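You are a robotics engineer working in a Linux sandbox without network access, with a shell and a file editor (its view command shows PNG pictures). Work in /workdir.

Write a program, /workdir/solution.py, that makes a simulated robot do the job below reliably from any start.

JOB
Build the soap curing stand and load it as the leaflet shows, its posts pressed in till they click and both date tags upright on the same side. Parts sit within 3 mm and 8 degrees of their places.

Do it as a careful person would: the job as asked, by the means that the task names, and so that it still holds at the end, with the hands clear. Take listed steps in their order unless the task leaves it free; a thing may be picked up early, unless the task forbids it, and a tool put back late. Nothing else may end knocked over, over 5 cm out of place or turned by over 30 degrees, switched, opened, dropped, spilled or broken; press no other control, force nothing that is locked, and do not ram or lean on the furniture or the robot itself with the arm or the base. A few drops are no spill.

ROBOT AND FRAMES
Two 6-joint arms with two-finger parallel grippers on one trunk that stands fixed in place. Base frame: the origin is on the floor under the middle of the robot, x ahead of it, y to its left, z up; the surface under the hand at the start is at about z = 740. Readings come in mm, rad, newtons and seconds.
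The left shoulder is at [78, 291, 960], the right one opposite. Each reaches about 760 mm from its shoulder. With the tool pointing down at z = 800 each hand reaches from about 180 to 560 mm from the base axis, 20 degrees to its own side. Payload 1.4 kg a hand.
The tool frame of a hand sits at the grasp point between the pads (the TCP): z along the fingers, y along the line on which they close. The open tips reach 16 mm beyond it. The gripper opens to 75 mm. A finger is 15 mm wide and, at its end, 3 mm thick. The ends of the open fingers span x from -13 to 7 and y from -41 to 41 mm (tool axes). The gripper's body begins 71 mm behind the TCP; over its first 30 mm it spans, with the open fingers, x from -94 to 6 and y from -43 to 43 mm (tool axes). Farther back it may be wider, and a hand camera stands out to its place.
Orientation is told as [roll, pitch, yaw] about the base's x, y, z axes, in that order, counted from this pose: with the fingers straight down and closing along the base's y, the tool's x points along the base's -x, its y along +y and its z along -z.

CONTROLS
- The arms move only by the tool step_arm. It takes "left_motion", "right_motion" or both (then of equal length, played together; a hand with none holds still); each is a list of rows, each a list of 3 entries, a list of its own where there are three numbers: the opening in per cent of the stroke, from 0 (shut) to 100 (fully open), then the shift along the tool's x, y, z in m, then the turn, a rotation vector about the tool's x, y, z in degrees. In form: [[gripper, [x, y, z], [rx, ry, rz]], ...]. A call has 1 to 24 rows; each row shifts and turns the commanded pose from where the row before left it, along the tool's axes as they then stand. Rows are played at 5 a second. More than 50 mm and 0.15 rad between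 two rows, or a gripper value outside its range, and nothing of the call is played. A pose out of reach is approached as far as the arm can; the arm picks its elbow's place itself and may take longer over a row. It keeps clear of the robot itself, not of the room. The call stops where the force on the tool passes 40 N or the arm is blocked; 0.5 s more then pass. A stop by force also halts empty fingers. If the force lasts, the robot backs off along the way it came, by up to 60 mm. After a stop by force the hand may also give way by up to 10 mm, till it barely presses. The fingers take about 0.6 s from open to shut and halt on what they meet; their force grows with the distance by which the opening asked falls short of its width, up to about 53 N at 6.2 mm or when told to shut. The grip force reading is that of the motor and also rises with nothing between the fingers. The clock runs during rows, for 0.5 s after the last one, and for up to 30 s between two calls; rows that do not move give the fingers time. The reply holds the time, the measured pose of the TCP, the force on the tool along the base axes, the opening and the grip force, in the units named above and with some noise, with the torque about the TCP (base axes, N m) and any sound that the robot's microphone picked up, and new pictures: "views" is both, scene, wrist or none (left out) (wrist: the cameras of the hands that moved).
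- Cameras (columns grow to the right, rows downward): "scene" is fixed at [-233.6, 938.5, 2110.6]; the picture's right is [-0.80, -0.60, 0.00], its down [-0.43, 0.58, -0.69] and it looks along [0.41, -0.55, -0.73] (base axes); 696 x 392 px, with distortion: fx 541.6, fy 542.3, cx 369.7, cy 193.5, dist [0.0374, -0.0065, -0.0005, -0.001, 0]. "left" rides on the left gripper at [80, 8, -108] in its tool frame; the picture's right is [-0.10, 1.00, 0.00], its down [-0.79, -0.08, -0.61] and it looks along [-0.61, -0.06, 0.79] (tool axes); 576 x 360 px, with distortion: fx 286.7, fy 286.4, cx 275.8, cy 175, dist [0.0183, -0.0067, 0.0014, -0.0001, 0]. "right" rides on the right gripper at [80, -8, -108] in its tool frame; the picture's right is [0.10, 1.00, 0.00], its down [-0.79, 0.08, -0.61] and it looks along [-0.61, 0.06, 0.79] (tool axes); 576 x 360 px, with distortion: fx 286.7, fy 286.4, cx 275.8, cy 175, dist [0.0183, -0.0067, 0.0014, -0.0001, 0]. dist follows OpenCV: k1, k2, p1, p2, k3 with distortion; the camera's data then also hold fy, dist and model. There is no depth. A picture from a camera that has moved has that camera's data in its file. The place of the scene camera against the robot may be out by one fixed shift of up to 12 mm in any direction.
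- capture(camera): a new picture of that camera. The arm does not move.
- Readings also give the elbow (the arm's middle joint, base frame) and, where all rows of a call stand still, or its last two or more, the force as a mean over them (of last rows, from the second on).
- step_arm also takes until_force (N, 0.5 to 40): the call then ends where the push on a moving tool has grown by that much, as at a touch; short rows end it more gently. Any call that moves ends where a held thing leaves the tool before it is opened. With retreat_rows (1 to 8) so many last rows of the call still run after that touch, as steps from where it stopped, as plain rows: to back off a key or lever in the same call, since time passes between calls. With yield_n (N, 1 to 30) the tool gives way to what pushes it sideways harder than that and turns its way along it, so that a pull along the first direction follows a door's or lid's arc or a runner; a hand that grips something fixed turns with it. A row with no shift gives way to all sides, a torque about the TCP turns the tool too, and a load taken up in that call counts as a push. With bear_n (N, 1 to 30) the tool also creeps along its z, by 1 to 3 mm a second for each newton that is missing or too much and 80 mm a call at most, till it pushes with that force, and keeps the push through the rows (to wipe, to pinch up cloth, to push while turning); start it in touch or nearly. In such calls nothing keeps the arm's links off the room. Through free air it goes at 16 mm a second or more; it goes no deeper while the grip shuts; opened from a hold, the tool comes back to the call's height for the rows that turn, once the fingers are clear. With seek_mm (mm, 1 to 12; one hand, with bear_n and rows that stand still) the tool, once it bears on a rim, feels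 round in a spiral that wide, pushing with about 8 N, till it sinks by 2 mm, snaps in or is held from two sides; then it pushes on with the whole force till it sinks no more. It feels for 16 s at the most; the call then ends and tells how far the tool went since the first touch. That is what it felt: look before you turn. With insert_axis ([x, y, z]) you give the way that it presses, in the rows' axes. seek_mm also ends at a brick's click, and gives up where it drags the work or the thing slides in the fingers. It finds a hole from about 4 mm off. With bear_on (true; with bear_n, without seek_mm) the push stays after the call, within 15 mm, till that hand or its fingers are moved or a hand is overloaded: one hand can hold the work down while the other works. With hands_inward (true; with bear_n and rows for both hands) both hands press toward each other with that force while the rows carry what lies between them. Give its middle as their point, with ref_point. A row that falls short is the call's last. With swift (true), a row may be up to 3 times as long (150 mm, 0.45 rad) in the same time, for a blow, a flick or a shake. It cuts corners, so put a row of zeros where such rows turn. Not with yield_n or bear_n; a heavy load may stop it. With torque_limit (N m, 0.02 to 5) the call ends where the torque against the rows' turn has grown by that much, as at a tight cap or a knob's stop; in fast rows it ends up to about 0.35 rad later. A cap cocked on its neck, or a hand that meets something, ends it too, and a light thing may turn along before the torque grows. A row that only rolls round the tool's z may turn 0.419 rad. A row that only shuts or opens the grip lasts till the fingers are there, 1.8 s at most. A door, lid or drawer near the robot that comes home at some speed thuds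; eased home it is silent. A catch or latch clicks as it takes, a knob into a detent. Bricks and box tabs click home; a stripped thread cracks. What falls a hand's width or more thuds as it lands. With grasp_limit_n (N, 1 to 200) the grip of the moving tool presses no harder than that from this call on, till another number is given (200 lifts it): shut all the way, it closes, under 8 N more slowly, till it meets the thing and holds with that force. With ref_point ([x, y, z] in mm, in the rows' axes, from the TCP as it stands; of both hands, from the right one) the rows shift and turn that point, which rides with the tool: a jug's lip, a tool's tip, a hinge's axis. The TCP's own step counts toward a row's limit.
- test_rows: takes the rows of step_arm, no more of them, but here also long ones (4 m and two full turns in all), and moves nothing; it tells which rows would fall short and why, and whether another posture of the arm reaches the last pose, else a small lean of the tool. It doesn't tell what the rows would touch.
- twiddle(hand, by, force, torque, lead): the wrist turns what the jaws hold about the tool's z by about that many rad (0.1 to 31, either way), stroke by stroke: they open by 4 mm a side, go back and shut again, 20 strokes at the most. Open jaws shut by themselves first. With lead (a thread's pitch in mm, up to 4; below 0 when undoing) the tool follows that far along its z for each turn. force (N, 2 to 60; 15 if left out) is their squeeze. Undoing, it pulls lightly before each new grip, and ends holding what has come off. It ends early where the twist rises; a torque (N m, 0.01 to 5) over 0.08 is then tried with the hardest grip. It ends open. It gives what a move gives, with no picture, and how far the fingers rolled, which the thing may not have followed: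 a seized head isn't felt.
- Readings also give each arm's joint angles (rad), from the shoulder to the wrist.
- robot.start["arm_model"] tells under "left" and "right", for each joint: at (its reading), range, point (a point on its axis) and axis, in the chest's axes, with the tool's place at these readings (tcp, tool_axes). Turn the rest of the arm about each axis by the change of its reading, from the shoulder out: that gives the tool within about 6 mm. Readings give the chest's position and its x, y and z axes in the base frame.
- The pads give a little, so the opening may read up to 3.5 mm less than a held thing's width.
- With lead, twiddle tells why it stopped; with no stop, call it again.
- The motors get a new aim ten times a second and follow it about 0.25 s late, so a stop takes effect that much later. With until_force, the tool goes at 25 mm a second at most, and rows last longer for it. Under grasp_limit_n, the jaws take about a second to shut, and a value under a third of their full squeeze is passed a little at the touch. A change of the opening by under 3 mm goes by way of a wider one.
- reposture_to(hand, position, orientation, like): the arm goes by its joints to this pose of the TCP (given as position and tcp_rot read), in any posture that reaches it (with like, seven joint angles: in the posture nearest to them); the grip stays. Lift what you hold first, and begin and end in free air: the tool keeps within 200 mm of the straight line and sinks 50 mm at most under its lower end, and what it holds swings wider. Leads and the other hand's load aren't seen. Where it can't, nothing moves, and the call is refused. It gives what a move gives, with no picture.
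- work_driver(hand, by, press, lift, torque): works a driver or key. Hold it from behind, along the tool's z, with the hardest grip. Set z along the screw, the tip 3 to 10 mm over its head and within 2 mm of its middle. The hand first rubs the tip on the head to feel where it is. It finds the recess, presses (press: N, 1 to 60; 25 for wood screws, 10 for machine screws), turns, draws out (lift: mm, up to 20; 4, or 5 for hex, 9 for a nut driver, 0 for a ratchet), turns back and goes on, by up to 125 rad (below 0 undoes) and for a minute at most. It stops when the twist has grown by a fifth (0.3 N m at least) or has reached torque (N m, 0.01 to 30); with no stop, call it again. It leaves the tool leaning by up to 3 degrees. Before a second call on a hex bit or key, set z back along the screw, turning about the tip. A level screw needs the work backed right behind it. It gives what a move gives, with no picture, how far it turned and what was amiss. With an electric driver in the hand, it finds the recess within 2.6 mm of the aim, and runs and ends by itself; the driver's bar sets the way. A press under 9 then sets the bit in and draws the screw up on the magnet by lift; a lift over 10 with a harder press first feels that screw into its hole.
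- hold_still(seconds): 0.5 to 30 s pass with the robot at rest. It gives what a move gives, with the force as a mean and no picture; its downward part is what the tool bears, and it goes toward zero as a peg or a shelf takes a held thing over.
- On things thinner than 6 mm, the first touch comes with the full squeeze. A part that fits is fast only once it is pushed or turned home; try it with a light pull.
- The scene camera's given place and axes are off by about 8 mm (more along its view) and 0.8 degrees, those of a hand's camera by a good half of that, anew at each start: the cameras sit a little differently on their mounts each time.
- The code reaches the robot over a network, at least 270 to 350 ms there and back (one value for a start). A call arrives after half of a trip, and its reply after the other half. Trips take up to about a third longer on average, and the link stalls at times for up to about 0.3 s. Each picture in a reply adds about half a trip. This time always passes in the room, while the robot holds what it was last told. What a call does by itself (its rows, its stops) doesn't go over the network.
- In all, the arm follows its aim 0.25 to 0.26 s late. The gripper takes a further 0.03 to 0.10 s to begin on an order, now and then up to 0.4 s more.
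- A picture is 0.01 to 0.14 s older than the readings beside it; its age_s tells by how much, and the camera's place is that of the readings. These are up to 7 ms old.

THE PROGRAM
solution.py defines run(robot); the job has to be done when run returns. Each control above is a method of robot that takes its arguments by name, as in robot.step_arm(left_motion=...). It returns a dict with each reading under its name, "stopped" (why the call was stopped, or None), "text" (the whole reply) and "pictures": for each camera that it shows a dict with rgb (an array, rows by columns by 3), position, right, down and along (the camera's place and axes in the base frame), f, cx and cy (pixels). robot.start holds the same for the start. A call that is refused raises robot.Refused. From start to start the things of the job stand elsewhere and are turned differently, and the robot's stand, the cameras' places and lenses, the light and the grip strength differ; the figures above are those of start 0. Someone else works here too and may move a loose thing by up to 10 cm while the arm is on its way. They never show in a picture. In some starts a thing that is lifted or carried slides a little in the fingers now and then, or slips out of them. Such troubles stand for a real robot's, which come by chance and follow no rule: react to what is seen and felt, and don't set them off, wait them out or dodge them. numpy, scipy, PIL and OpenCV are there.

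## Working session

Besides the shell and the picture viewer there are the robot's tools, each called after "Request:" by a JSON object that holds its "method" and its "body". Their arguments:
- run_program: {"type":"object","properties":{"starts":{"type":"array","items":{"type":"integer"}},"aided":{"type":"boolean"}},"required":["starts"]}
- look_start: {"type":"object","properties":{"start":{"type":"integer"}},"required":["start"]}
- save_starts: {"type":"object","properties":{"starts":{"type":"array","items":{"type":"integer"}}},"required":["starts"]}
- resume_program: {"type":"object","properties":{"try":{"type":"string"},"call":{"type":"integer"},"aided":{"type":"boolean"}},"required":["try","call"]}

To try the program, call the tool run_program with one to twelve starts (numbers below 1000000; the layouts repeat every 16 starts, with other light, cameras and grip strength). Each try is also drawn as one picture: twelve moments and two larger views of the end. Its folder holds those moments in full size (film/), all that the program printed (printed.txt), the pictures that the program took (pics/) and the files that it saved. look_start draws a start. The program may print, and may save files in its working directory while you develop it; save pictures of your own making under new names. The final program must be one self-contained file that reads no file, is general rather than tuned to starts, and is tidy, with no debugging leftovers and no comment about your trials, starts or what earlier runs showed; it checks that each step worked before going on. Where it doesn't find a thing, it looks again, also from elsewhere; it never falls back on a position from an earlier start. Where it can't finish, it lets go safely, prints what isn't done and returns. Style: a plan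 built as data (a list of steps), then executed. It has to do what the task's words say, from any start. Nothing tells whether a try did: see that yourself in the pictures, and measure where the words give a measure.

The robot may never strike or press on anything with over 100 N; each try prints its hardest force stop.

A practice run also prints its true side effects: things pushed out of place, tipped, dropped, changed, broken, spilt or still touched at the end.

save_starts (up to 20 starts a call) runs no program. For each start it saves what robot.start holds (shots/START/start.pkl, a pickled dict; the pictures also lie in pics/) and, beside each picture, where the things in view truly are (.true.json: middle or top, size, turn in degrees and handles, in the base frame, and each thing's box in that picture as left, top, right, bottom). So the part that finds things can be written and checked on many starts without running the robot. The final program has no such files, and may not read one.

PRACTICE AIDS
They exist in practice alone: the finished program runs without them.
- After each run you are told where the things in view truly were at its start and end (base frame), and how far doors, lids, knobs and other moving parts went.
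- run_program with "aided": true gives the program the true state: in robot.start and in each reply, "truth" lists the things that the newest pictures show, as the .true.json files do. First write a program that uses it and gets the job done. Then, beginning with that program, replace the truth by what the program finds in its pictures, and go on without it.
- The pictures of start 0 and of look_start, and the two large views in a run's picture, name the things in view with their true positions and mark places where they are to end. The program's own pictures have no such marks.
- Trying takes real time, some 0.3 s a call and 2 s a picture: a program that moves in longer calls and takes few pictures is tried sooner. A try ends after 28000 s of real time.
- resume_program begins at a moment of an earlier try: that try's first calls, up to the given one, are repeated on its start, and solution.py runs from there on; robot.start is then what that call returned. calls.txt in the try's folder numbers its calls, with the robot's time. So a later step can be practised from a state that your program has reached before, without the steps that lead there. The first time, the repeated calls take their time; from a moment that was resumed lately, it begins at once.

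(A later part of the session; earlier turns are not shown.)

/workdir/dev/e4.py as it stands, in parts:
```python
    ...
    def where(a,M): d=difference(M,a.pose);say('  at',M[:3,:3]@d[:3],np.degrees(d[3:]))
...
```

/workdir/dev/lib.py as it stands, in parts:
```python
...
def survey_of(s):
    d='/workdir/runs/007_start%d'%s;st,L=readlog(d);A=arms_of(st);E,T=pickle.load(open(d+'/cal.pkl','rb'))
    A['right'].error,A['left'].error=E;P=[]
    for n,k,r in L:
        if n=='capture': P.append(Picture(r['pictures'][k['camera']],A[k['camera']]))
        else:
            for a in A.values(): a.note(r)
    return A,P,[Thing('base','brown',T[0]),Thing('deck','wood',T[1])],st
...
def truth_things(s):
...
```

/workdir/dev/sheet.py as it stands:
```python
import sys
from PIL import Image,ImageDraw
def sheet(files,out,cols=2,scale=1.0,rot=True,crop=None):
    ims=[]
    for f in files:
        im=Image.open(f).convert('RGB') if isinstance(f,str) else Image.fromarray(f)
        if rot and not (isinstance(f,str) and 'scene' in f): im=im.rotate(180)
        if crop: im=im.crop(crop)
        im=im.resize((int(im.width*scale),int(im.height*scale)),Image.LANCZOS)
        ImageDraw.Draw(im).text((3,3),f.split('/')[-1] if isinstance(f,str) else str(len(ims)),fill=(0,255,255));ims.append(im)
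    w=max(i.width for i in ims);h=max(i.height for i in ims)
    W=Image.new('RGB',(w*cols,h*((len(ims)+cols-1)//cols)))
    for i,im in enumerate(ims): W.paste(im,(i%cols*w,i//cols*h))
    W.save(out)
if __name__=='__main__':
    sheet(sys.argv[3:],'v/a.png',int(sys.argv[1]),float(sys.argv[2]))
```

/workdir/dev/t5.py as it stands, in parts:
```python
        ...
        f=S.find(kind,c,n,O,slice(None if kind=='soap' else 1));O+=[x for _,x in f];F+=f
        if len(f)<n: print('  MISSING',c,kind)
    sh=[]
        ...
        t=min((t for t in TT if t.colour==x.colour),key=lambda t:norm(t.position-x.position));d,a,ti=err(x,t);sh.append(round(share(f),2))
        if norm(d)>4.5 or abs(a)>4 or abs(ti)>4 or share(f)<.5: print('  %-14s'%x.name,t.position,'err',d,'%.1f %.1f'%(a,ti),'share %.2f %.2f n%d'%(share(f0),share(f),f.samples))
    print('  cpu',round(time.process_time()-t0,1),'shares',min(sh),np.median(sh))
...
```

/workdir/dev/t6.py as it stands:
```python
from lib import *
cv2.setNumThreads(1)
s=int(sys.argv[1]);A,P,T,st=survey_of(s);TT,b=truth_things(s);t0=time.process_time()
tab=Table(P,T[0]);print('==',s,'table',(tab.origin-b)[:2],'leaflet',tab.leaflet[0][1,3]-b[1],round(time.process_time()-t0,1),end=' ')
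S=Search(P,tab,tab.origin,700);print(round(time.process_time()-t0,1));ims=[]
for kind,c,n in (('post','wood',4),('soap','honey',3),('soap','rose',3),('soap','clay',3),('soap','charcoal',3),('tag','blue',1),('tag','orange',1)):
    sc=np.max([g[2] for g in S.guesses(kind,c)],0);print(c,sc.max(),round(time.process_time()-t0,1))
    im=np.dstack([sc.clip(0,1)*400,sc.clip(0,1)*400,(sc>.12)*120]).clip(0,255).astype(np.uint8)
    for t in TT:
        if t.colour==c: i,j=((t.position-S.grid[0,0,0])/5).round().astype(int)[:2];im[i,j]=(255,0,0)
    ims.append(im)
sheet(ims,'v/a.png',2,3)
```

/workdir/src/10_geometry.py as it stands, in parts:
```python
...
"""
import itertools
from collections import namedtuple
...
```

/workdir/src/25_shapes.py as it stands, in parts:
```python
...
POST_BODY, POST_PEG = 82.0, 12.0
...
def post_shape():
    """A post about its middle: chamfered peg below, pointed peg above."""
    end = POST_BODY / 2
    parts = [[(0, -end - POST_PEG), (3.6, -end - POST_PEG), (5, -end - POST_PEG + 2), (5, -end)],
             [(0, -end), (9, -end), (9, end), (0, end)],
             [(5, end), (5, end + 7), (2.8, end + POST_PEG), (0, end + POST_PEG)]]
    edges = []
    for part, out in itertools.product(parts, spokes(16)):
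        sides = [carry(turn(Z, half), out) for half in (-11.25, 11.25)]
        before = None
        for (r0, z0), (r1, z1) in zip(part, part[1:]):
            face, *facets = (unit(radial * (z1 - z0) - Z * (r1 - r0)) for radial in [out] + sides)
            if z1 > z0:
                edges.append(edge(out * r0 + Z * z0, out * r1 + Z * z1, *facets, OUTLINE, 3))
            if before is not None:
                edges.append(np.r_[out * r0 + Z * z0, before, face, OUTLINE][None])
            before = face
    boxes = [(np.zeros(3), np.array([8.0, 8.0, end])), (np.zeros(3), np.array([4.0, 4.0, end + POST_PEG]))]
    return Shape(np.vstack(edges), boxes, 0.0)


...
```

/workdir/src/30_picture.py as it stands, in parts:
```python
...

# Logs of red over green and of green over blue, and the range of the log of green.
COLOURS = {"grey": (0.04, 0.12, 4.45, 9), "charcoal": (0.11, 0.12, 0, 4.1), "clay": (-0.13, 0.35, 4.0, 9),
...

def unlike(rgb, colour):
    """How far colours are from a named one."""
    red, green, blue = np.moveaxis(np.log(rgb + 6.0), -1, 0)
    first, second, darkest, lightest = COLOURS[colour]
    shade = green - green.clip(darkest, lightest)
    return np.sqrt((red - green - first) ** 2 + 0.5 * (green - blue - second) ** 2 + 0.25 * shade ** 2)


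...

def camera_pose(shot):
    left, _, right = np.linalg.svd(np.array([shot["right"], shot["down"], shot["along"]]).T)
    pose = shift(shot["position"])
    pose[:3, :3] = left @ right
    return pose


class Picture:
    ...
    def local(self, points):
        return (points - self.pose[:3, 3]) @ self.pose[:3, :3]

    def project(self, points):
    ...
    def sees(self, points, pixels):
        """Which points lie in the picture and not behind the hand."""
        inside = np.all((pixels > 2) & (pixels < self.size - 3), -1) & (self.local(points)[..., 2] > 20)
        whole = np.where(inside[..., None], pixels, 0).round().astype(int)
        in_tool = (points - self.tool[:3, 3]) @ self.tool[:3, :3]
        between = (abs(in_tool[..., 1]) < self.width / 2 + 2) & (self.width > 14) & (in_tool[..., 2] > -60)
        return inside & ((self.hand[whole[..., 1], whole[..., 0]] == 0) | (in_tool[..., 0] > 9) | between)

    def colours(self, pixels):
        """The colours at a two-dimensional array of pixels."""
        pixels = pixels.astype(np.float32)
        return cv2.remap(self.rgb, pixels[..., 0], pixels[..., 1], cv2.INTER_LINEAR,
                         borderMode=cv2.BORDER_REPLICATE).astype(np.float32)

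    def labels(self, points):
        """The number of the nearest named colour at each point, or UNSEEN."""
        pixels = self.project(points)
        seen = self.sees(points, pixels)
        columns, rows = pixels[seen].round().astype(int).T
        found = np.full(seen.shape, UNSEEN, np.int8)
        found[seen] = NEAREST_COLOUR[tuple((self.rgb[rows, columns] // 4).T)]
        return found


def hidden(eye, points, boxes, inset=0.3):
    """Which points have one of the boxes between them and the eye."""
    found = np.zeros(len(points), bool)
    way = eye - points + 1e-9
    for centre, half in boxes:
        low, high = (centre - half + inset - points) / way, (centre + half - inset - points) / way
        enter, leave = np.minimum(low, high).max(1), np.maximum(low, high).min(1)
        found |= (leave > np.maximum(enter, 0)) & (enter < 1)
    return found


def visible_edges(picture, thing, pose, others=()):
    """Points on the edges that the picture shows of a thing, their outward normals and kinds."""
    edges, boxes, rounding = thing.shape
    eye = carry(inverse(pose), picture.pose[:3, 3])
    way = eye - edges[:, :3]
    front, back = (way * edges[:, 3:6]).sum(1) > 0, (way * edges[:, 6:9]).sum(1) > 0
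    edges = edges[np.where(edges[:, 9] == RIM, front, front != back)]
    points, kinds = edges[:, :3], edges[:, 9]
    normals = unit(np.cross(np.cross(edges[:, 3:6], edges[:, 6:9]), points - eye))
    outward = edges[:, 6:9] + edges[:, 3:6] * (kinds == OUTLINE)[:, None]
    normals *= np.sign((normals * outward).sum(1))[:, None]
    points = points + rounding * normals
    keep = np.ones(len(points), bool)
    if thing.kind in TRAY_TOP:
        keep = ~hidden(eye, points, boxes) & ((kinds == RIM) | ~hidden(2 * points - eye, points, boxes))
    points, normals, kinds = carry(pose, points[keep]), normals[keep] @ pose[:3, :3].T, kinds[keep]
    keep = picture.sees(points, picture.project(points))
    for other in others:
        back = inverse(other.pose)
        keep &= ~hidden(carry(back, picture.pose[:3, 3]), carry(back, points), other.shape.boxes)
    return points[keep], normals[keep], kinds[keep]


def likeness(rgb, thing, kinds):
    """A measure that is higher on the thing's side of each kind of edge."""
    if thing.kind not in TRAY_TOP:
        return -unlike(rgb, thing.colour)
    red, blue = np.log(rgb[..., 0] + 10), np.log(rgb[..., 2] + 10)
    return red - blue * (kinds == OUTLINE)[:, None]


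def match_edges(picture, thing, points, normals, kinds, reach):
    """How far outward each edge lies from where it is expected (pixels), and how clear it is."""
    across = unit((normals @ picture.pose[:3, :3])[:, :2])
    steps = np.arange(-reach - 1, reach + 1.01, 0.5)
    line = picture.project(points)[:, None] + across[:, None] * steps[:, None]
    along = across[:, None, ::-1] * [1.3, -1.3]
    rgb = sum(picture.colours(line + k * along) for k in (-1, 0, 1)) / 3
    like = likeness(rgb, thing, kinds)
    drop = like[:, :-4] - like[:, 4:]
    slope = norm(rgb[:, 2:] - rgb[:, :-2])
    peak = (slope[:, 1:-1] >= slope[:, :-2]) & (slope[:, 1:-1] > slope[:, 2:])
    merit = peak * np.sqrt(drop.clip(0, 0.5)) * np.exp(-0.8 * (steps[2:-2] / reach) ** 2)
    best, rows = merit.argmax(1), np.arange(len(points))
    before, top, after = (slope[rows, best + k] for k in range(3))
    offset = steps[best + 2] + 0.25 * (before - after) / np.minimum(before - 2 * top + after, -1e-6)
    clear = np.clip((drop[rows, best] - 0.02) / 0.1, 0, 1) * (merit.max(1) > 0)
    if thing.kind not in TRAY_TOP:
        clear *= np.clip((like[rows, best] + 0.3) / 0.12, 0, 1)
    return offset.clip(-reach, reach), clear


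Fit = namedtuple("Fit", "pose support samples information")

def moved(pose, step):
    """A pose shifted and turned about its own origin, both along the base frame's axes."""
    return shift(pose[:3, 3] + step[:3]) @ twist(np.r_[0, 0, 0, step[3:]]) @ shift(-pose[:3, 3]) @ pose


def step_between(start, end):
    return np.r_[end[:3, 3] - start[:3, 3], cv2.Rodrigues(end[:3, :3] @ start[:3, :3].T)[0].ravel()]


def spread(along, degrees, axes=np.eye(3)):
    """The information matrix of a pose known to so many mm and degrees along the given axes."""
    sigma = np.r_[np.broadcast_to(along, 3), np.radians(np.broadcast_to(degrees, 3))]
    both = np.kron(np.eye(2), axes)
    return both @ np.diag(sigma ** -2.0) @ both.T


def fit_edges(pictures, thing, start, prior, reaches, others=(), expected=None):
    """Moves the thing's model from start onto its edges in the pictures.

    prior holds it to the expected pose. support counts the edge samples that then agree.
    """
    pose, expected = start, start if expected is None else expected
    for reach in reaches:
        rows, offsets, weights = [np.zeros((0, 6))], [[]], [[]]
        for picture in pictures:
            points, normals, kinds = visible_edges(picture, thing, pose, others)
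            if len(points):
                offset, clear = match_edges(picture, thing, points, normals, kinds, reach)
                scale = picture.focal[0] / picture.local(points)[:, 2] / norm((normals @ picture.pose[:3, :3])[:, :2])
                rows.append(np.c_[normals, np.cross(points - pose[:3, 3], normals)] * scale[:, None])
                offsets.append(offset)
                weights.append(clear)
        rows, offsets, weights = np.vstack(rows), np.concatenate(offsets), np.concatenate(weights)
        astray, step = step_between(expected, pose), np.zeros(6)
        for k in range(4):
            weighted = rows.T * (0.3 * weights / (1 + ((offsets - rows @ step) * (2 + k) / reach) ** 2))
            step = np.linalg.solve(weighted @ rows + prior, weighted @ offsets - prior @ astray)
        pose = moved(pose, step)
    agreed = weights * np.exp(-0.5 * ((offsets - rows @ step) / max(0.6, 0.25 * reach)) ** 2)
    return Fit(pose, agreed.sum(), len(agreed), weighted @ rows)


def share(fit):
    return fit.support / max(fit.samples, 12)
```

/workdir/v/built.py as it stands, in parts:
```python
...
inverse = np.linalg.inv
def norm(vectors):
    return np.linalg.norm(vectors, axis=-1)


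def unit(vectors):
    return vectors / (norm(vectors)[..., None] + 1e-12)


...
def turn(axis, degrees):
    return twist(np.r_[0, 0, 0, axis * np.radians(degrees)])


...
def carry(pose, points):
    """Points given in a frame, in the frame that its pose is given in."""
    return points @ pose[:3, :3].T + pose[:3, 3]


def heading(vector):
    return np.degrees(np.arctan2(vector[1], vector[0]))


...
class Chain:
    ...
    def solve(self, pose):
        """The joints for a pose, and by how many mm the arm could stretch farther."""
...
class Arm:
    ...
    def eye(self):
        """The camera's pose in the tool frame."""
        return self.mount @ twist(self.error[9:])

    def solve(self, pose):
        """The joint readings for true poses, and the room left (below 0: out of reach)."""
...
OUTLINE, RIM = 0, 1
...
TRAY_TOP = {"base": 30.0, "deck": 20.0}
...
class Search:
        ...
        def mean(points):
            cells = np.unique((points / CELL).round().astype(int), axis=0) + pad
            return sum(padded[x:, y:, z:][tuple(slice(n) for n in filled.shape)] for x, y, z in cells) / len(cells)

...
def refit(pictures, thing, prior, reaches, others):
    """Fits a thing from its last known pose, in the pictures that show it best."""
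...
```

```bash
cd /workdir; python - <<'EOF'
s=open('src/30_picture.py').read()
a=s.index('def match_edges(');b=s.index('Fit = namedtuple')
s=s[:a]+'''def match_edges(picture, thing, pixels, across, kinds, reach):
    """How far outward each edge lies from where it is expected (pixels), and how clear it is."""
    steps = np.arange(-reach - 2, reach + 2.01, 0.5)
    line = pixels[:, None] + across[:, None] * steps[:, None]
    along = across[:, None, ::-1] * [1.3, -1.3]
    rgb = sum(picture.colours(line + k * along) for k in (-1, 0, 1)) / 3
    like = likeness(rgb, thing, kinds)
    drop = like[:, 2:-6] - like[:, 6:-2]
    if thing.kind not in TRAY_TOP:
        drop = np.sqrt(drop.clip(0) * (like[:, :-8] - like[:, 8:]).clip(0)) * (like[:, :-8] / 0.12 + 2.5).clip(0, 1)
    slope = norm(rgb[:, 4:-2] - rgb[:, 2:-4])
    peak = (slope[:, 1:-1] >= slope[:, :-2]) & (slope[:, 1:-1] > slope[:, 2:])
    merit = peak * np.sqrt(drop.clip(0, 0.5)) * np.exp(-0.8 * (steps[4:-4] / reach) ** 2)
    best, rows = merit.argmax(1), np.arange(len(pixels))
    before, top, after = (slope[rows, best + k] for k in range(3))
    offset = steps[best + 4] + 0.25 * (before - after) / np.minimum(before - 2 * top + after, -1e-6)
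    clear = np.clip((drop[rows, best] - 0.02) / 0.1, 0, 1) * (merit.max(1) > 0)
    return offset.clip(-reach, reach), clear


'''+s[b:]
a=s.index('def fit_edges(');b=s.index('def share(')
s=s[:a]+'''def fit_edges(pictures, thing, start, prior, reaches, others=(), expected=None):
    """Moves the thing's model from start onto its edges in the pictures.

    prior holds it to the expected pose. Each of several pictures may be off by a pixel or
    two. support counts the edge samples that agree in the end.
    """
    pose, expected, size = start, start if expected is None else expected, 6 + 2 * len(pictures)
    stiffness, slips = np.eye(size) * (0.5 if len(pictures) > 1 else 1e6), np.zeros(size - 6)
    stiffness[:6, :6] = prior
    for reach in reaches:
        rows, offsets, weights = [np.zeros((0, size))], [[]], [[]]
        for k, picture in enumerate(pictures):
            points, normals, kinds = visible_edges(picture, thing, pose, others)
            if len(points):
                across, own = (normals @ picture.pose[:3, :3])[:, :2], slice(2 * k, 2 * k + 2)
                scale = picture.focal[0] / picture.local(points)[:, 2] / norm(across)
                row = np.zeros((len(points), size))
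                row[:, :6] = np.c_[normals, np.cross(points - pose[:3, 3], normals)] * scale[:, None]
                row[:, 6:][:, own] = unit(across)
                offset, clear = match_edges(picture, thing, picture.project(points) + slips[own], unit(across),
                                            kinds, reach)
                rows.append(row)
                offsets.append(offset)
                weights.append(clear)
        rows, offsets, weights = np.vstack(rows), np.concatenate(offsets), np.concatenate(weights)
        astray, step = np.r_[step_between(expected, pose), slips], np.zeros(size)
        for k in range(4):
            weighted = rows.T * (0.3 * weights / (1 + ((offsets - rows @ step) * (2 + k) / reach) ** 2))
            step = np.linalg.solve(weighted @ rows + stiffness, weighted @ offsets - stiffness @ astray)
        pose, slips = moved(pose, step[:6]), slips + step[6:]
    agreed = weights * np.exp(-0.5 * ((offsets - rows @ step) / max(0.6, 0.25 * reach)) ** 2)
    return Fit(pose, agreed.sum(), len(agreed), (weighted @ rows)[:6, :6])


'''+s[b:]
open('src/30_picture.py','w').write(s)
EOF
cat >> dev/lib.py <<'EOF'
def detail(p,t,pose=None,others=(),k=5,size=300):
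    pose=t.pose if pose is None else pose
    pts,nr,kd=visible_edges(p,t,pose,others);c=p.project(pose[:3,3]);o=c-size/2/k
    im=cv2.warpAffine(p.rgb,np.array([[k,0,-o[0]*k],[0,k,-o[1]*k]],float),(size,size),flags=cv2.INTER_CUBIC)
    if len(pts):
        ac=unit((nr@p.pose[:3,:3])[:,:2]);px=p.project(pts);off,cl=match_edges(p,t,px,ac,kd,2)
        for u,a,f,w in zip(px,ac,off,cl):
            g=w*np.exp(-.5*(f/.6)**2);cv2.circle(im,tuple(np.round((u-o)*k).astype(int).tolist()),1,(0,255,255) if g>.5 else (255,0,0) if w<.5 else (255,255,0),-1)
    return im
EOF
cat > dev/t7.py <<'EOF'
from lib import *
s=int(sys.argv[1]);A,P,T,st=survey_of(s);TT,b=truth_things(s);ims=[]
for name in sys.argv[2:]:
    c,i=name.split(':');t=[x for x in TT if x.colour==c][int(i)];O=[x for x in TT+T if x is not t]
    def worth(picture):
        points = carry(t.pose, t.shape.edges[::7, :3])
        return picture.sees(points, picture.project(points)).mean() / norm(t.position - picture.pose[:3, 3])
    f=refit(P,t,spread(5,5),(6,4,3,2,2),O);print(name,f.pose[:3,3]-t.position,round(share(f),2),end=': ')
    for p in sorted(P,key=worth)[-6:]:
        g=fit_edges([p],t,f.pose,spread(2,1),(4,3,2,2),O);ims.append(detail(p,t,g.pose,O,k=3));print(round(share(g),2),end=' ')
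    print()
sheet(ims,'v/a.png',6,1)
EOF
timeout 100 python dev/t7.py 6 clay:0 honey:0 blue:0 orange:0 wood:0 wood:2
```

```text
clay:0 [-0.95  0.21  0.02] 0.62: 0.81 0.78 0.38 0.61 0.55 0.57 
honey:0 [-1.19 -2.54 -0.7 ] 0.85: 0.81 0.79 0.79 0.88 0.91 0.95 
blue:0 [-2.62 -1.09  2.02] 0.52: 0.45 0.38 0.83 0.42 0.57 0.62 
orange:0 [-2.9  -0.89  1.95] 0.53: 0.45 0.62 0.64 0.57 0.49 0.43 
wood:0 [-1.17 -0.14  0.78] 0.3: 0.32 0.23 0.23 0.28 0.28 0.44 
wood:2 [0.26 0.5  0.89] 0.27: 0.33 0.25 0.4 0.3 0.36 0.08 
```

View /workdir/v/a.png

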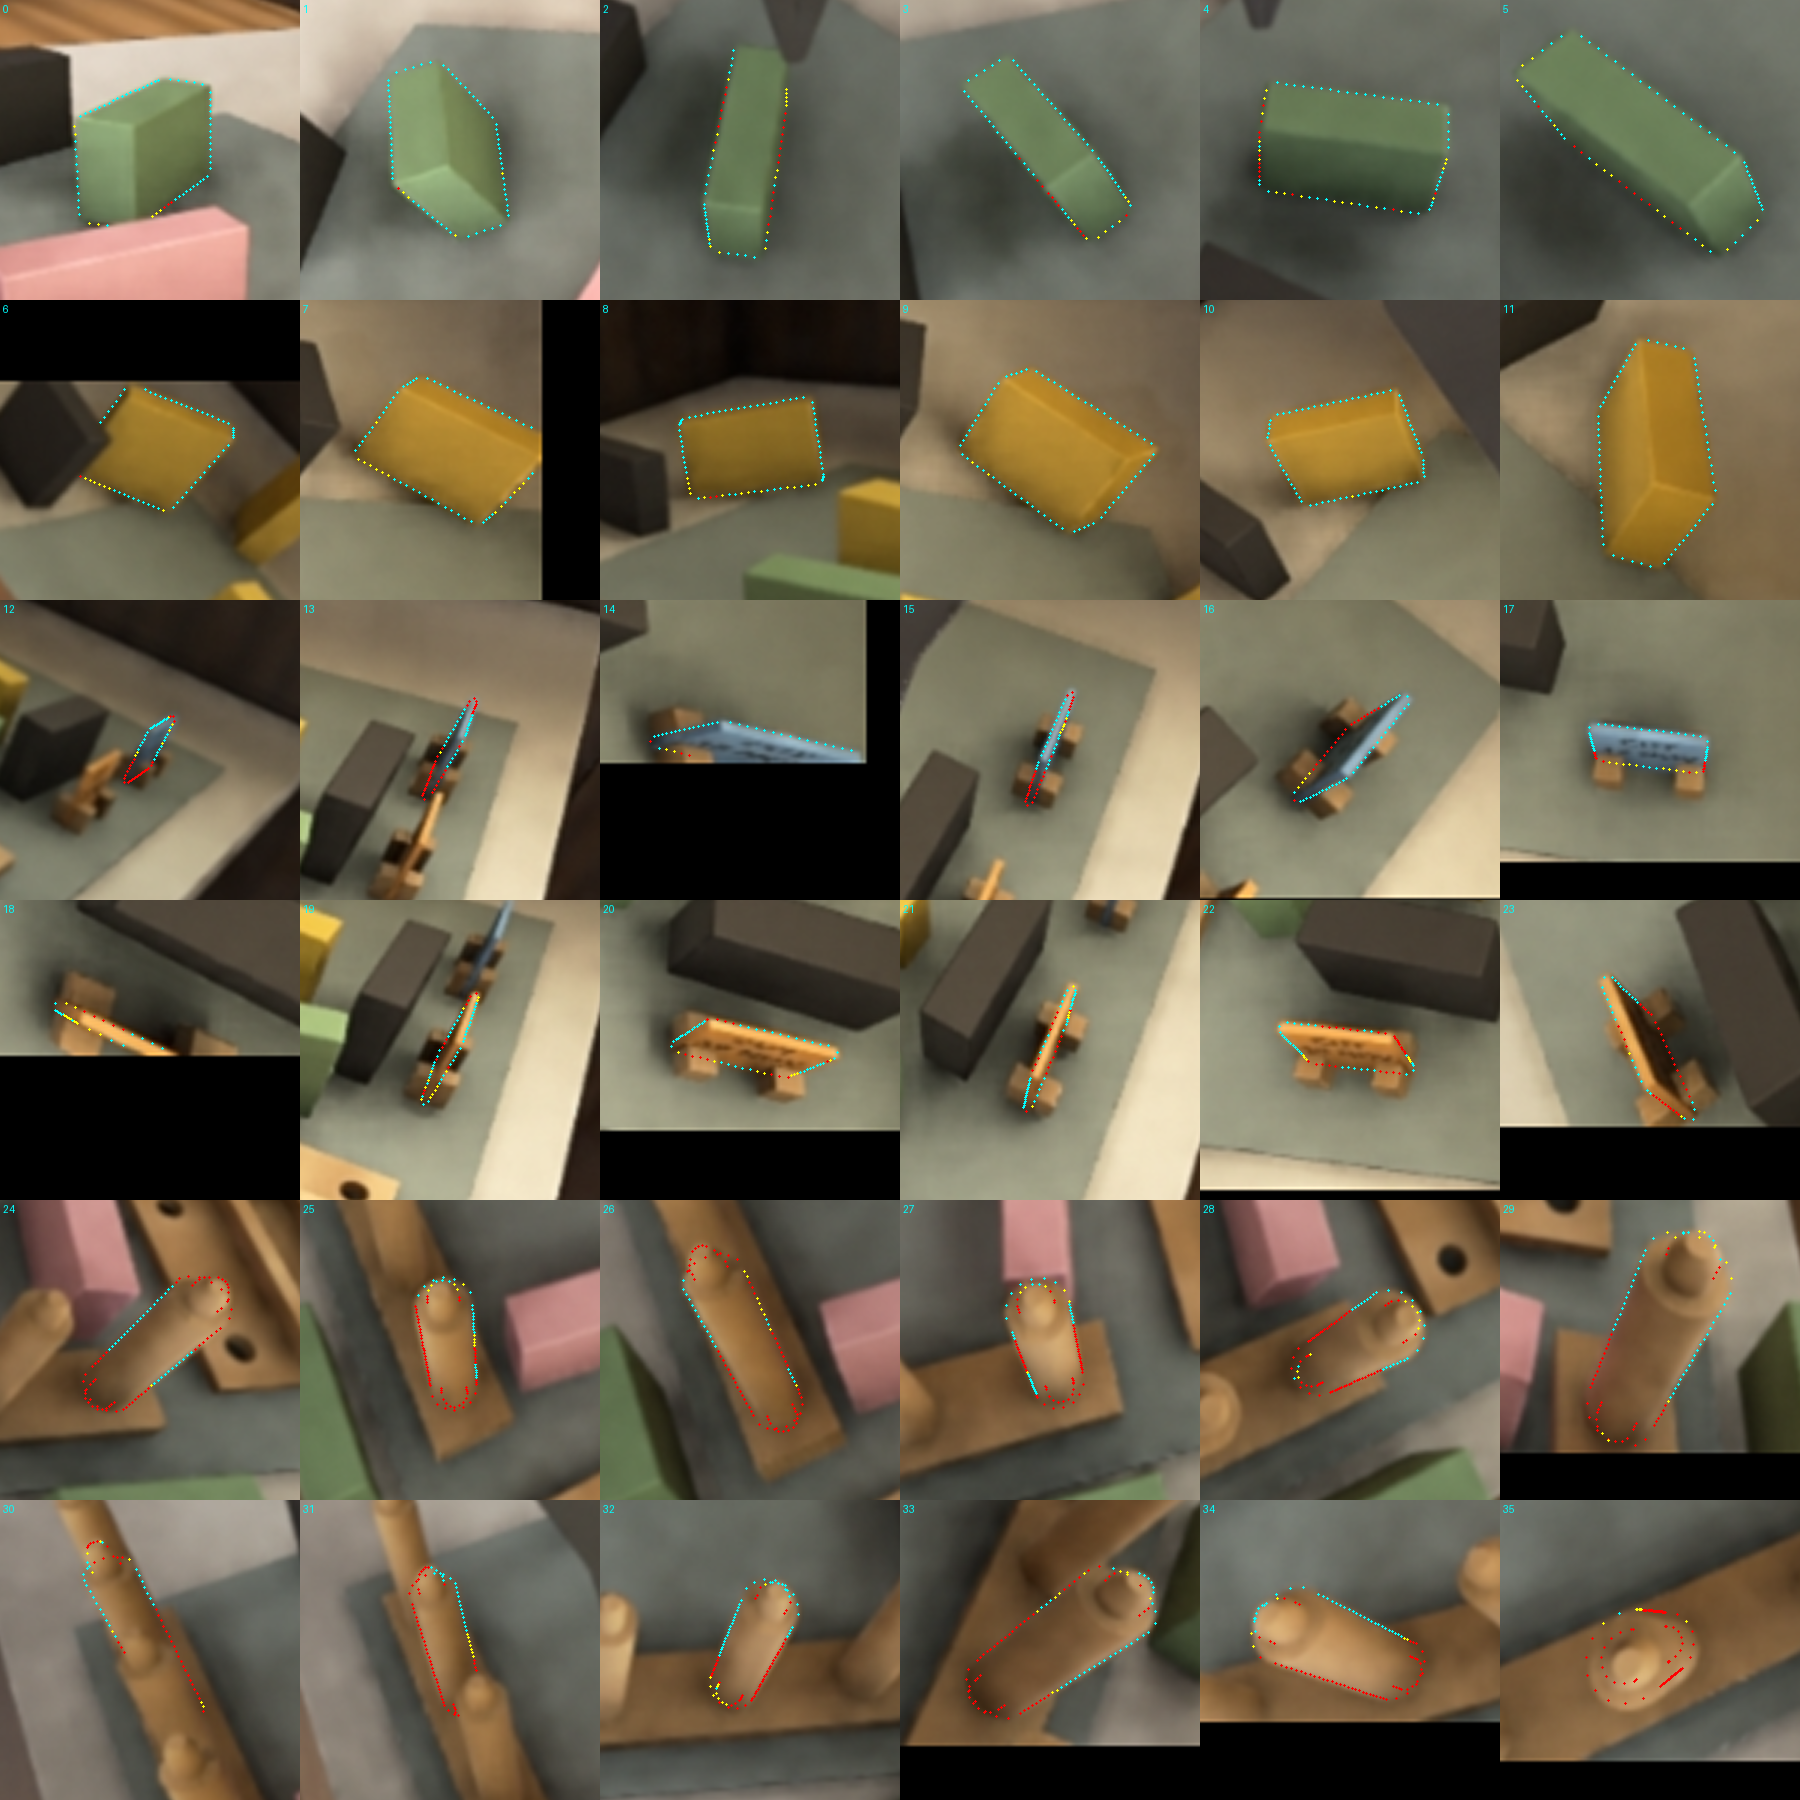

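```bash
cd /workdir; python - <<'EOF'
s=open('src/30_picture.py').read()
s=s.replace('''    edges, boxes, rounding = thing.shape
    eye = carry(inverse(pose), picture.pose[:3, 3])
''','''    edges, boxes, rounding = thing.shape
    if thing.kind == "post":
        pose = pose @ turn(Z, heading(carry(inverse(pose), picture.pose[:3, 3])))
    eye = carry(inverse(pose), picture.pose[:3, 3])
''')
s=s.replace('''    if thing.kind in TRAY_TOP:
        keep = ~hidden''','''    if len(boxes) > 1:
        keep = ~hidden''')
s=s.replace('''def unlike(rgb, colour):
    """How far colours are from a named one."""''','''def unlike(rgb, colour, shadow=0):
    """How far colours are from a named one, which may lie in a shadow so deep."""''')
s=s.replace("green.clip(darkest, lightest)","green.clip(darkest - shadow, lightest)")
s=s.replace("return -unlike(rgb, thing.colour)","return -unlike(rgb, thing.colour, 0.7)")
s=s.replace('''        drop = np.sqrt(drop.clip(0) * (like[:, :-8] - like[:, 8:]).clip(0)) * (like[:, :-8] / 0.12 + 2.5).clip(0, 1)
''','''        light = np.log(rgb[..., 1] + 6)
        drop = np.sqrt(drop.clip(0) * (like[:, :-8] - like[:, 8:]).clip(0))
        drop += (abs(light[:, 2:-6] - light[:, 6:-2]) - 0.03).clip(0, 0.2) * (0.5 if thing.kind == "post" else 0.2)
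        drop *= (like[:, :-8] / 0.12 + 2.5).clip(0, 1)
''')
open('src/30_picture.py','w').write(s)
s=open('src/25_shapes.py').read()
s=s.replace("np.array([8.0, 8.0, end])), (np.zeros(3), np.array([4.0, 4.0, end + POST_PEG]))]","np.array([7.0, 8.5, end])), (np.zeros(3), np.array([2.0, 2.5, end + POST_PEG]))]")
open('src/25_shapes.py','w').write(s)
s=open('dev/t5.py').read().replace("abs(a)>4","(abs(a)>4 and t.tilt!=90)").replace("share(f)<.5","share(f)<.42").replace("norm(d)>4.5","norm(d)>6")
open('dev/t5.py','w').write(s)
EOF
(timeout 300 python -u dev/t5.py 2 3 5 6 8 > v/o1.txt 2>&1 &  timeout 300 python -u dev/t5.py 9 12 13 14 15 > v/o2.txt 2>&1; wait); cat v/o1.txt v/o2.txt
```

```text
== 2 table [ 1.09 -0.97] leaflet 11.03112748958867 0.1 1.0
  MISSING wood post
  MISSING orange tag
  rose soap      [623. 177. 751.] err [ 2.01 -0.32 -0.49] 68.6 6.9 share 0.70 0.69 n444
  cpu 6.0 shares 0.48 0.77
== 3 table [0.58 0.56] leaflet -3.4411578850480566 0.1 1.0
  post           [348. 209. 802.] err [-0.94  1.3   1.29] 0.6 0.0 share 0.39 0.38 n378
  cpu 6.0 shares 0.38 0.79
== 5 table [1.26 1.87] leaflet 13.866459223431306 0.1 0.9
  MISSING wood post
  blue tag       [ 348. -472.  766.] err [ 0.05 -3.48 -0.32] 0.2 0.5 share 0.50 0.40 n371
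  cpu 5.7 shares 0.4 0.75
== 6 table [-1.84 -3.16] leaflet -1.1578211750244805 0.1 1.1
  cpu 6.2 shares 0.53 0.775
== 8 table [ 1.49 -1.19] leaflet 4.808760924098962 0.1 1.0
  post           [398. 263. 802.] err [-56.38 218.86  -6.09] 6.2 0.0 share 0.32 0.32 n312
  post           [398. 159. 802.] err [-4.86 -1.77  0.26] 6.0 0.0 share 0.32 0.33 n404
  charcoal soap  [611. 114. 771.] err [ -6.4   26.03 -12.88] -9.1 1.5 share 0.35 0.43 n206
  blue tag       [ 398. -472.  766.] err [ 1.68 -1.45  0.87] 0.4 1.0 share 0.40 0.40 n345
  cpu 6.3 shares 0.32 0.8
== 9 table [-2.27  0.38] leaflet 0.37541041516830376 0.1 1.0
  post           [398. 261. 802.] err [-5.44  0.47 -2.  ] 8.2 0.0 share 0.31 0.31 n457
  cpu 5.5 shares 0.31 0.735
== 12 table [-1.83  0.26] leaflet 26.259439248089052 0.1 1.1
  MISSING wood post
  blue tag       [ 398. -522.  766.] err [-2.61 -1.97  0.96] -0.1 0.1 share 0.35 0.36 n365
  cpu 6.2 shares 0.36 0.76
== 13 table [-2.85 -0.44] leaflet 11.557848742813732 0.1 1.2
  MISSING wood post
  cpu 6.9 shares 0.44 0.72
== 14 table [-5.01 -0.67] leaflet -18.67415858104242 0.1 1.2
  MISSING charcoal soap
  charcoal soap  [ 612. -451.  765.] err [-0.83 -1.97  0.72] 3.3 10.3 share 0.31 0.31 n412
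  cpu 6.8 shares 0.31 0.71
== 15 table [-1.25  1.17] leaflet -74.82513496237675 0.1 1.1
  cpu 6.1 shares 0.47 0.81
```

```bash
cd /workdir; cat > dev/t7.py <<'EOF'
from lib import *
ims=[]
for name in sys.argv[1:]:
    s,c,i=name.split(':');s=int(s);A,P,T,st=survey_of(s);TT,b=truth_things(s)
    t=[x for x in TT if x.colour==c][int(i)];O=[x for x in TT+T if x is not t]
    def worth(picture):
        points = carry(t.pose, t.shape.edges[::7, :3])
        return picture.sees(points, picture.project(points)).mean() / norm(t.position - picture.pose[:3, 3])
    f=refit(P,t,spread(5,5),(6,4,3,2,2),O);print(name,t.position,f.pose[:3,3]-t.position,round(share(f),2),end=': ')
    for p in sorted(P,key=worth)[-6:]:
        g=fit_edges([p],t,f.pose,spread(2,1),(4,3,2,2),O);ims.append(detail(p,t,g.pose,O,k=2.5,size=250));print(round(share(g),2),p.colours(p.project(t.position)[None,None])[0,0],end=' ')
    print()
sheet(ims,'v/a.png',6,1)
EOF
timeout 100 python dev/t7.py 8:charcoal:1 14:charcoal:0 14:charcoal:1 14:charcoal:2 2:orange:0 12:wood:0
```

```text
8:charcoal:1 [ 484. -586.  751.] [ 2.2  -1.53  0.93] 0.3: 0.15 [38. 31. 25.] 0.33 [133. 109.  48.] 0.23 [39. 32. 24.] 0.49 [ 95. 105.  69.] 0.29 [37. 30. 23.] 0.22 [36. 30. 24.] 
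14:charcoal:0 [ 461. -470.  769.] [ 0.5  -0.41 -1.9 ] 0.2: 0.05 [26. 24. 19.] 0.22 [29. 27. 21.] 0.17 [46. 38. 29.] 0.2 [34. 27. 21.] 0.18 [45. 36. 26.] 0.27 [43. 34. 25.] 
14:charcoal:1 [ 612. -451.  765.] [-0.43 -1.93 -0.23] 0.3: 0.17 [29. 25. 20.] 0.24 [39. 31. 24.] 0.32 [29. 25. 20.] 0.25 [41. 33. 25.] 0.23 [40. 33. 25.] 0.51 [43. 35. 28.] 
14:charcoal:2 [390. 413. 771.] [-2.92  0.93  0.76] 0.84: 0.91 [46. 43. 39.] 0.68 [70. 62. 56.] 0.93 [86. 75. 69.] 0.76 [45. 41. 37.] 0.84 [54. 50. 48.] 0.96 [51. 48. 45.] 
2:orange:0 [ 348. -482.  766.] [-2.15 -1.27  1.03] 0.58: 0.6 [180. 128.  66.] 0.46 [91. 59. 29.] 0.51 [195. 157.  96.] 0.56 [223. 165.  83.] 0.69 [83. 55. 26.] 0.65 [191. 141.  66.] 
12:wood:0 [398.  57. 802.] [-0.81  0.98 -0.15] 0.68: 0.74 [139.  90.  53.] 0.63 [180. 131.  87.] 0.67 [241. 192. 136.] 0.73 [249. 193. 120.] 0.67 [231. 168.  97.] 0.67 [148.  95.  59.] 
```

View /workdir/v/a.png

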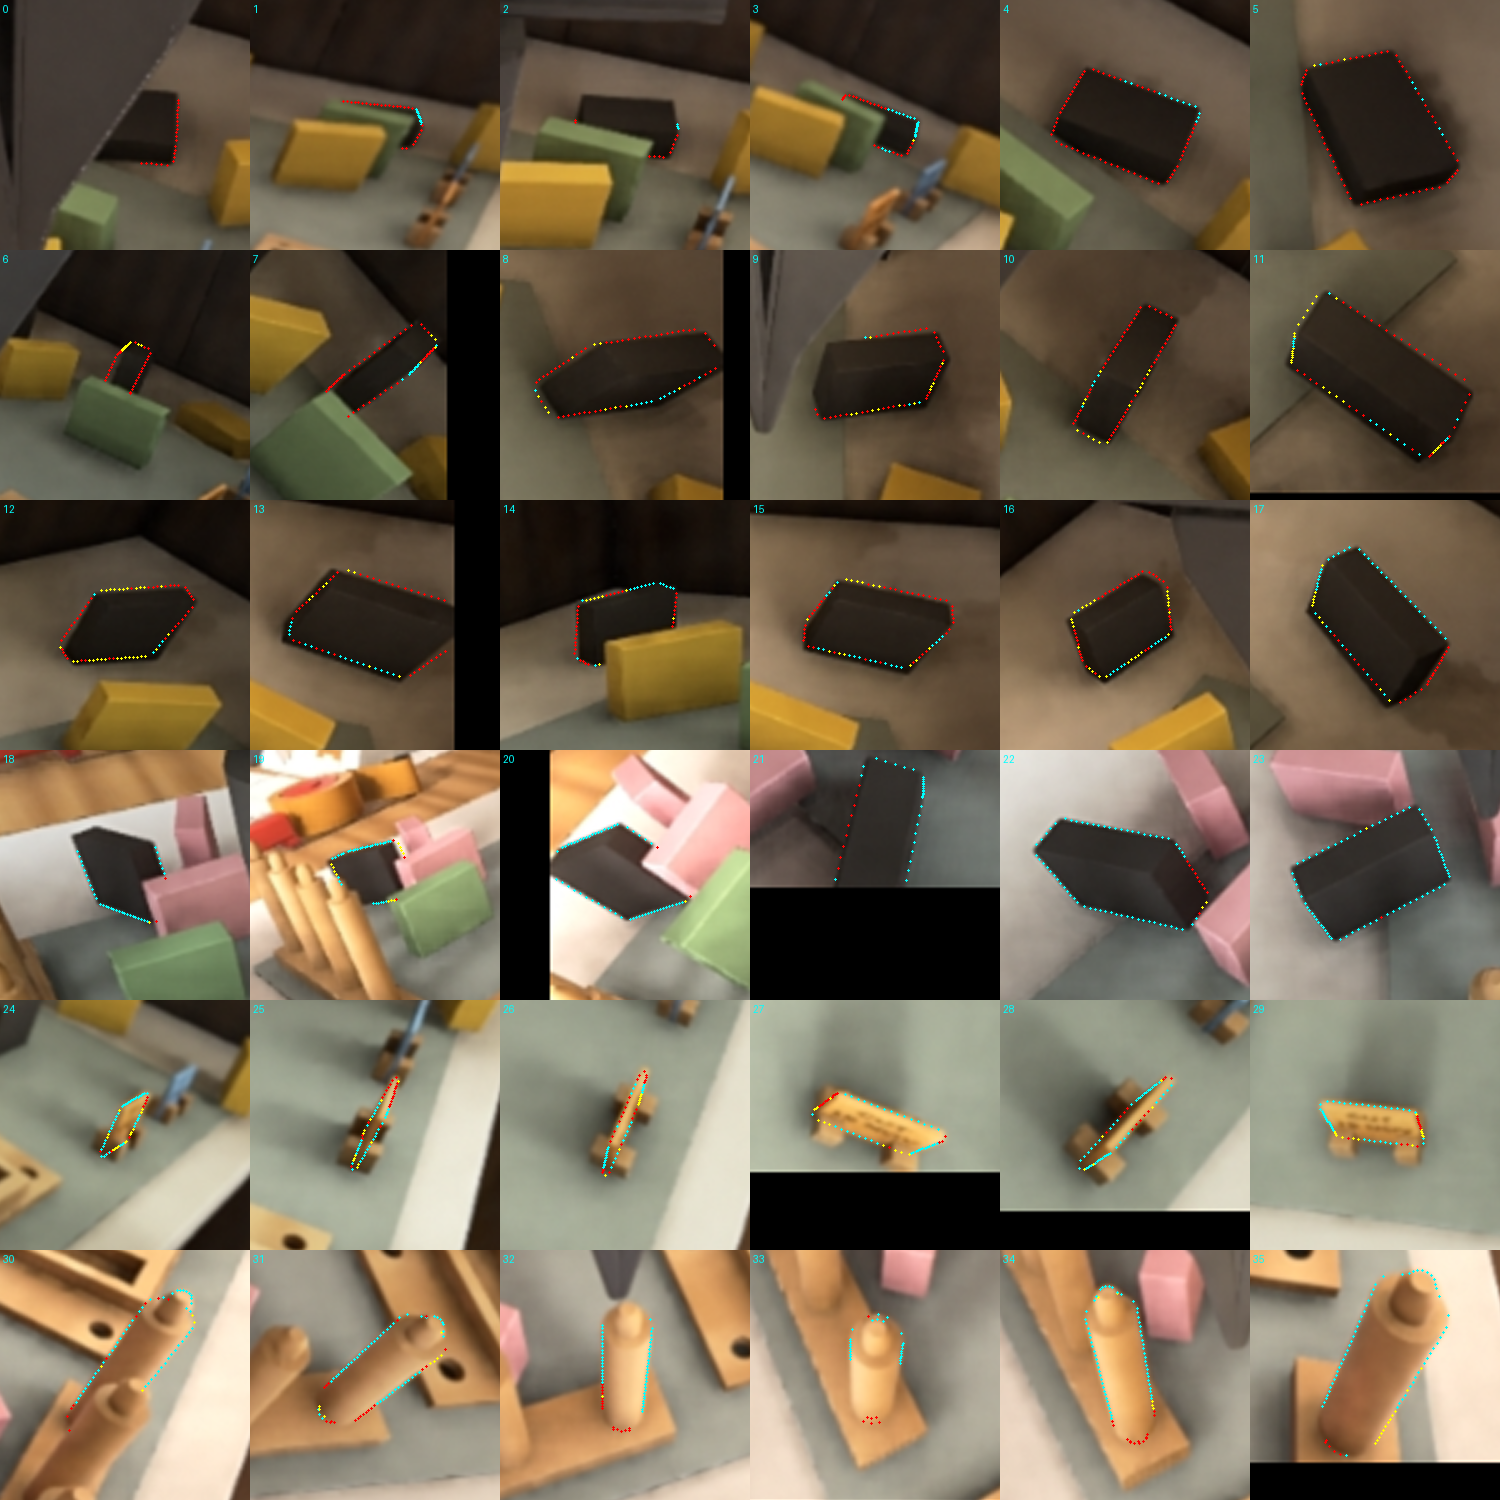

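```bash
cd /workdir; python - <<'EOF'
s=open('src/30_picture.py').read()
a=s.index('# Logs of red over');b=s.index('def camera_pose(')
s=s[:a]+'''# Logs of red over green and of green over blue. Charcoal is a grey darker than what is round it.
COLOURS = {"grey": (0.04, 0.12), "charcoal": (0.17, 0.2), "clay": (-0.13, 0.35), "rose": (0.34, 0.03),
           "honey": (0.24, 0.98), "blue": (-0.25, -0.15), "orange": (0.33, 0.66), "wood": (0.26, 0.41),
           "brown": (0.42, 0.4)}
UNSEEN, GREY, CHARCOAL = -1, 0, 1


def unlike(logs, colour):
    """How far the logs of colours are from a named colour."""
    red, green, blue = np.moveaxis(logs, -1, 0)
    return np.hypot(red - green - COLOURS[colour][0], 0.7 * (green - blue - COLOURS[colour][1]))


'''+s[b:]
a=s.index('    def labels(');b=s.index('def hidden(')
s=s[:a]+'''    @functools.cached_property
    def named(self):
        """The number of the nearest named colour of each pixel."""
        logs = np.log(self.rgb.astype(np.float32) + 6)
        named = np.argmin([unlike(logs, colour) for colour in COLOURS], 0).astype(np.int8)
        around = cv2.morphologyEx(logs[..., 1], cv2.MORPH_CLOSE, np.ones((91, 91), np.uint8))
        dark = (around - logs[..., 1] > 0.42) & (logs[..., 1] < 4.65)
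        return np.where(named <= CHARCOAL, dark, named)

    def labels(self, points):
        """The number of the named colour at each point, or UNSEEN."""
        pixels = self.project(points)
        seen = self.sees(points, pixels)
        columns, rows = pixels[seen].round().astype(int).T
        found = np.full(seen.shape, UNSEEN, np.int8)
        found[seen] = self.named[rows, columns]
        return found


'''+s[b:]
a=s.index('def likeness(');b=s.index('def match_edges(')
s=s[:a]+'''def edge_strength(rgb, thing, kinds):
    """How much the colours along lines across a thing's edges look like leaving it, at each step."""
    logs = np.log(rgb + 6)
    if thing.kind in TRAY_TOP:
        like = logs[..., 0] - logs[..., 2] * (kinds == OUTLINE)[:, None]
        return 0.95 * (like[:, 2:-6] - like[:, 6:-2])
    away, light = unlike(logs, thing.colour), logs[..., 1]
    own = (2.5 - away[:, :-8] / 0.12).clip(0, 1)
    if thing.colour == "charcoal":
        away, own = away + 0.7 * light, own * ((4.8 - light[:, :-8]) / 0.2).clip(0, 1)
    rise = np.sqrt((away[:, 6:-2] - away[:, 2:-6]).clip(0) * (away[:, 8:] - away[:, :-8]).clip(0))
    shading = (abs(light[:, 2:-6] - light[:, 6:-2]) - 0.03).clip(0, 0.2)
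    return own * (rise + shading * (0.5 if thing.kind == "post" else 0.2))


'''+s[b:]
a=s.index('    like = likeness(rgb');b=s.index('    slope = norm(rgb[:, 4:-2]')
s=s[:a]+'    drop = edge_strength(rgb, thing, kinds)\n'+s[b:]
open('src/30_picture.py','w').write(s)
s=open('src/10_geometry.py').read().replace("import itertools","import functools\nimport itertools")
open('src/10_geometry.py','w').write(s)
s=open('dev/t5.py').read().replace("print('  MISSING',c,kind)","print('  MISSING',c,kind,[t.position for t in TT if t.colour==c and all(norm(t.position-x.position)>20 for _,x in f)])")
open('dev/t5.py','w').write(s)
EOF
(timeout 300 python -u dev/t5.py 2 3 5 6 8 > v/o1.txt 2>&1 &  timeout 300 python -u dev/t5.py 9 12 13 14 15 > v/o2.txt 2>&1; wait); cat v/o1.txt v/o2.txt
sed -i 's/S.guesses(kind,c)/S.guesses(kind,c,T,slice(None if kind=="soap" else 1))/' dev/t6.py; timeout 100 python dev/t6.py 2 >/dev/null
```

```text
== 2 table [ 1.09 -0.97] leaflet 11.03112748958867 0.1 1.4
  post           [348.  59. 802.] err [-8.96 -1.21 -4.48] 1.4 0.0 share 0.30 0.27 n426
  rose soap      [623. 177. 751.] err [ 2.3  -0.37 -0.68] 69.4 6.8 share 0.69 0.69 n444
  cpu 6.5 shares 0.27 0.76
== 3 table [0.58 0.56] leaflet -3.4411578850480566 0.1 1.4
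  MISSING wood post [array([348., 313., 802.])]
  post           [348. 209. 802.] err [-0.91  1.41  1.31] 0.6 0.0 share 0.39 0.39 n378
  post           [348. 261. 802.] err [0.49 0.68 1.05] 1.5 0.0 share 0.34 0.38 n359
  cpu 6.6 shares 0.38 0.83
== 5 table [1.26 1.87] leaflet 13.866459223431306 0.1 1.2
  MISSING wood post [array([348., 159., 802.]), array([348., 211., 802.])]
  cpu 5.8 shares 0.47 0.76
== 6 table [-1.84 -3.16] leaflet -1.1578211750244805 0.1 1.3
  MISSING wood post [array([298., 109., 802.])]
  post           [298. 161. 802.] err [-2.99 -3.17  1.18] 6.6 0.0 share 0.31 0.34 n421
  cpu 6.0 shares 0.34 0.79
== 8 table [ 1.49 -1.19] leaflet 4.808760924098962 0.1 1.2
  post           [398. 159. 802.] err [-4.8  -1.78  0.17] 6.0 0.0 share 0.32 0.33 n404
  post           [398. 263. 802.] err [-56.37 218.94  -6.21] 6.2 0.0 share 0.32 0.32 n312
  cpu 5.9 shares 0.32 0.815
== 9 table [-2.27  0.38] leaflet 0.37541041516830376 0.1 1.3
  MISSING wood post [array([398., 261., 802.]), array([398., 313., 802.])]
  cpu 5.3 shares 0.54 0.75
== 12 table [-1.83  0.26] leaflet 26.259439248089052 0.1 1.2
  MISSING wood post [array([398., 161., 802.])]
  cpu 6.3 shares 0.45 0.8
== 13 table [-2.85 -0.44] leaflet 11.557848742813732 0.1 1.5
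  MISSING wood post [array([298., 157., 802.]), array([298., 261., 802.]), array([298., 313., 802.])]
  orange tag     [ 298. -332.  766.] err [-2.33  0.   -1.05] 0.5 2.8 share 0.42 0.42 n372
  cpu 6.5 shares 0.42 0.78
== 14 table [-5.01 -0.67] leaflet -18.67415858104242 0.1 1.5
  MISSING wood post [array([298., 259., 802.])]
  cpu 7.1 shares 0.53 0.79
== 15 table [-1.25  1.17] leaflet -74.82513496237675 0.1 1.2
  cpu 6.3 shares 0.54 0.8200000000000001
```

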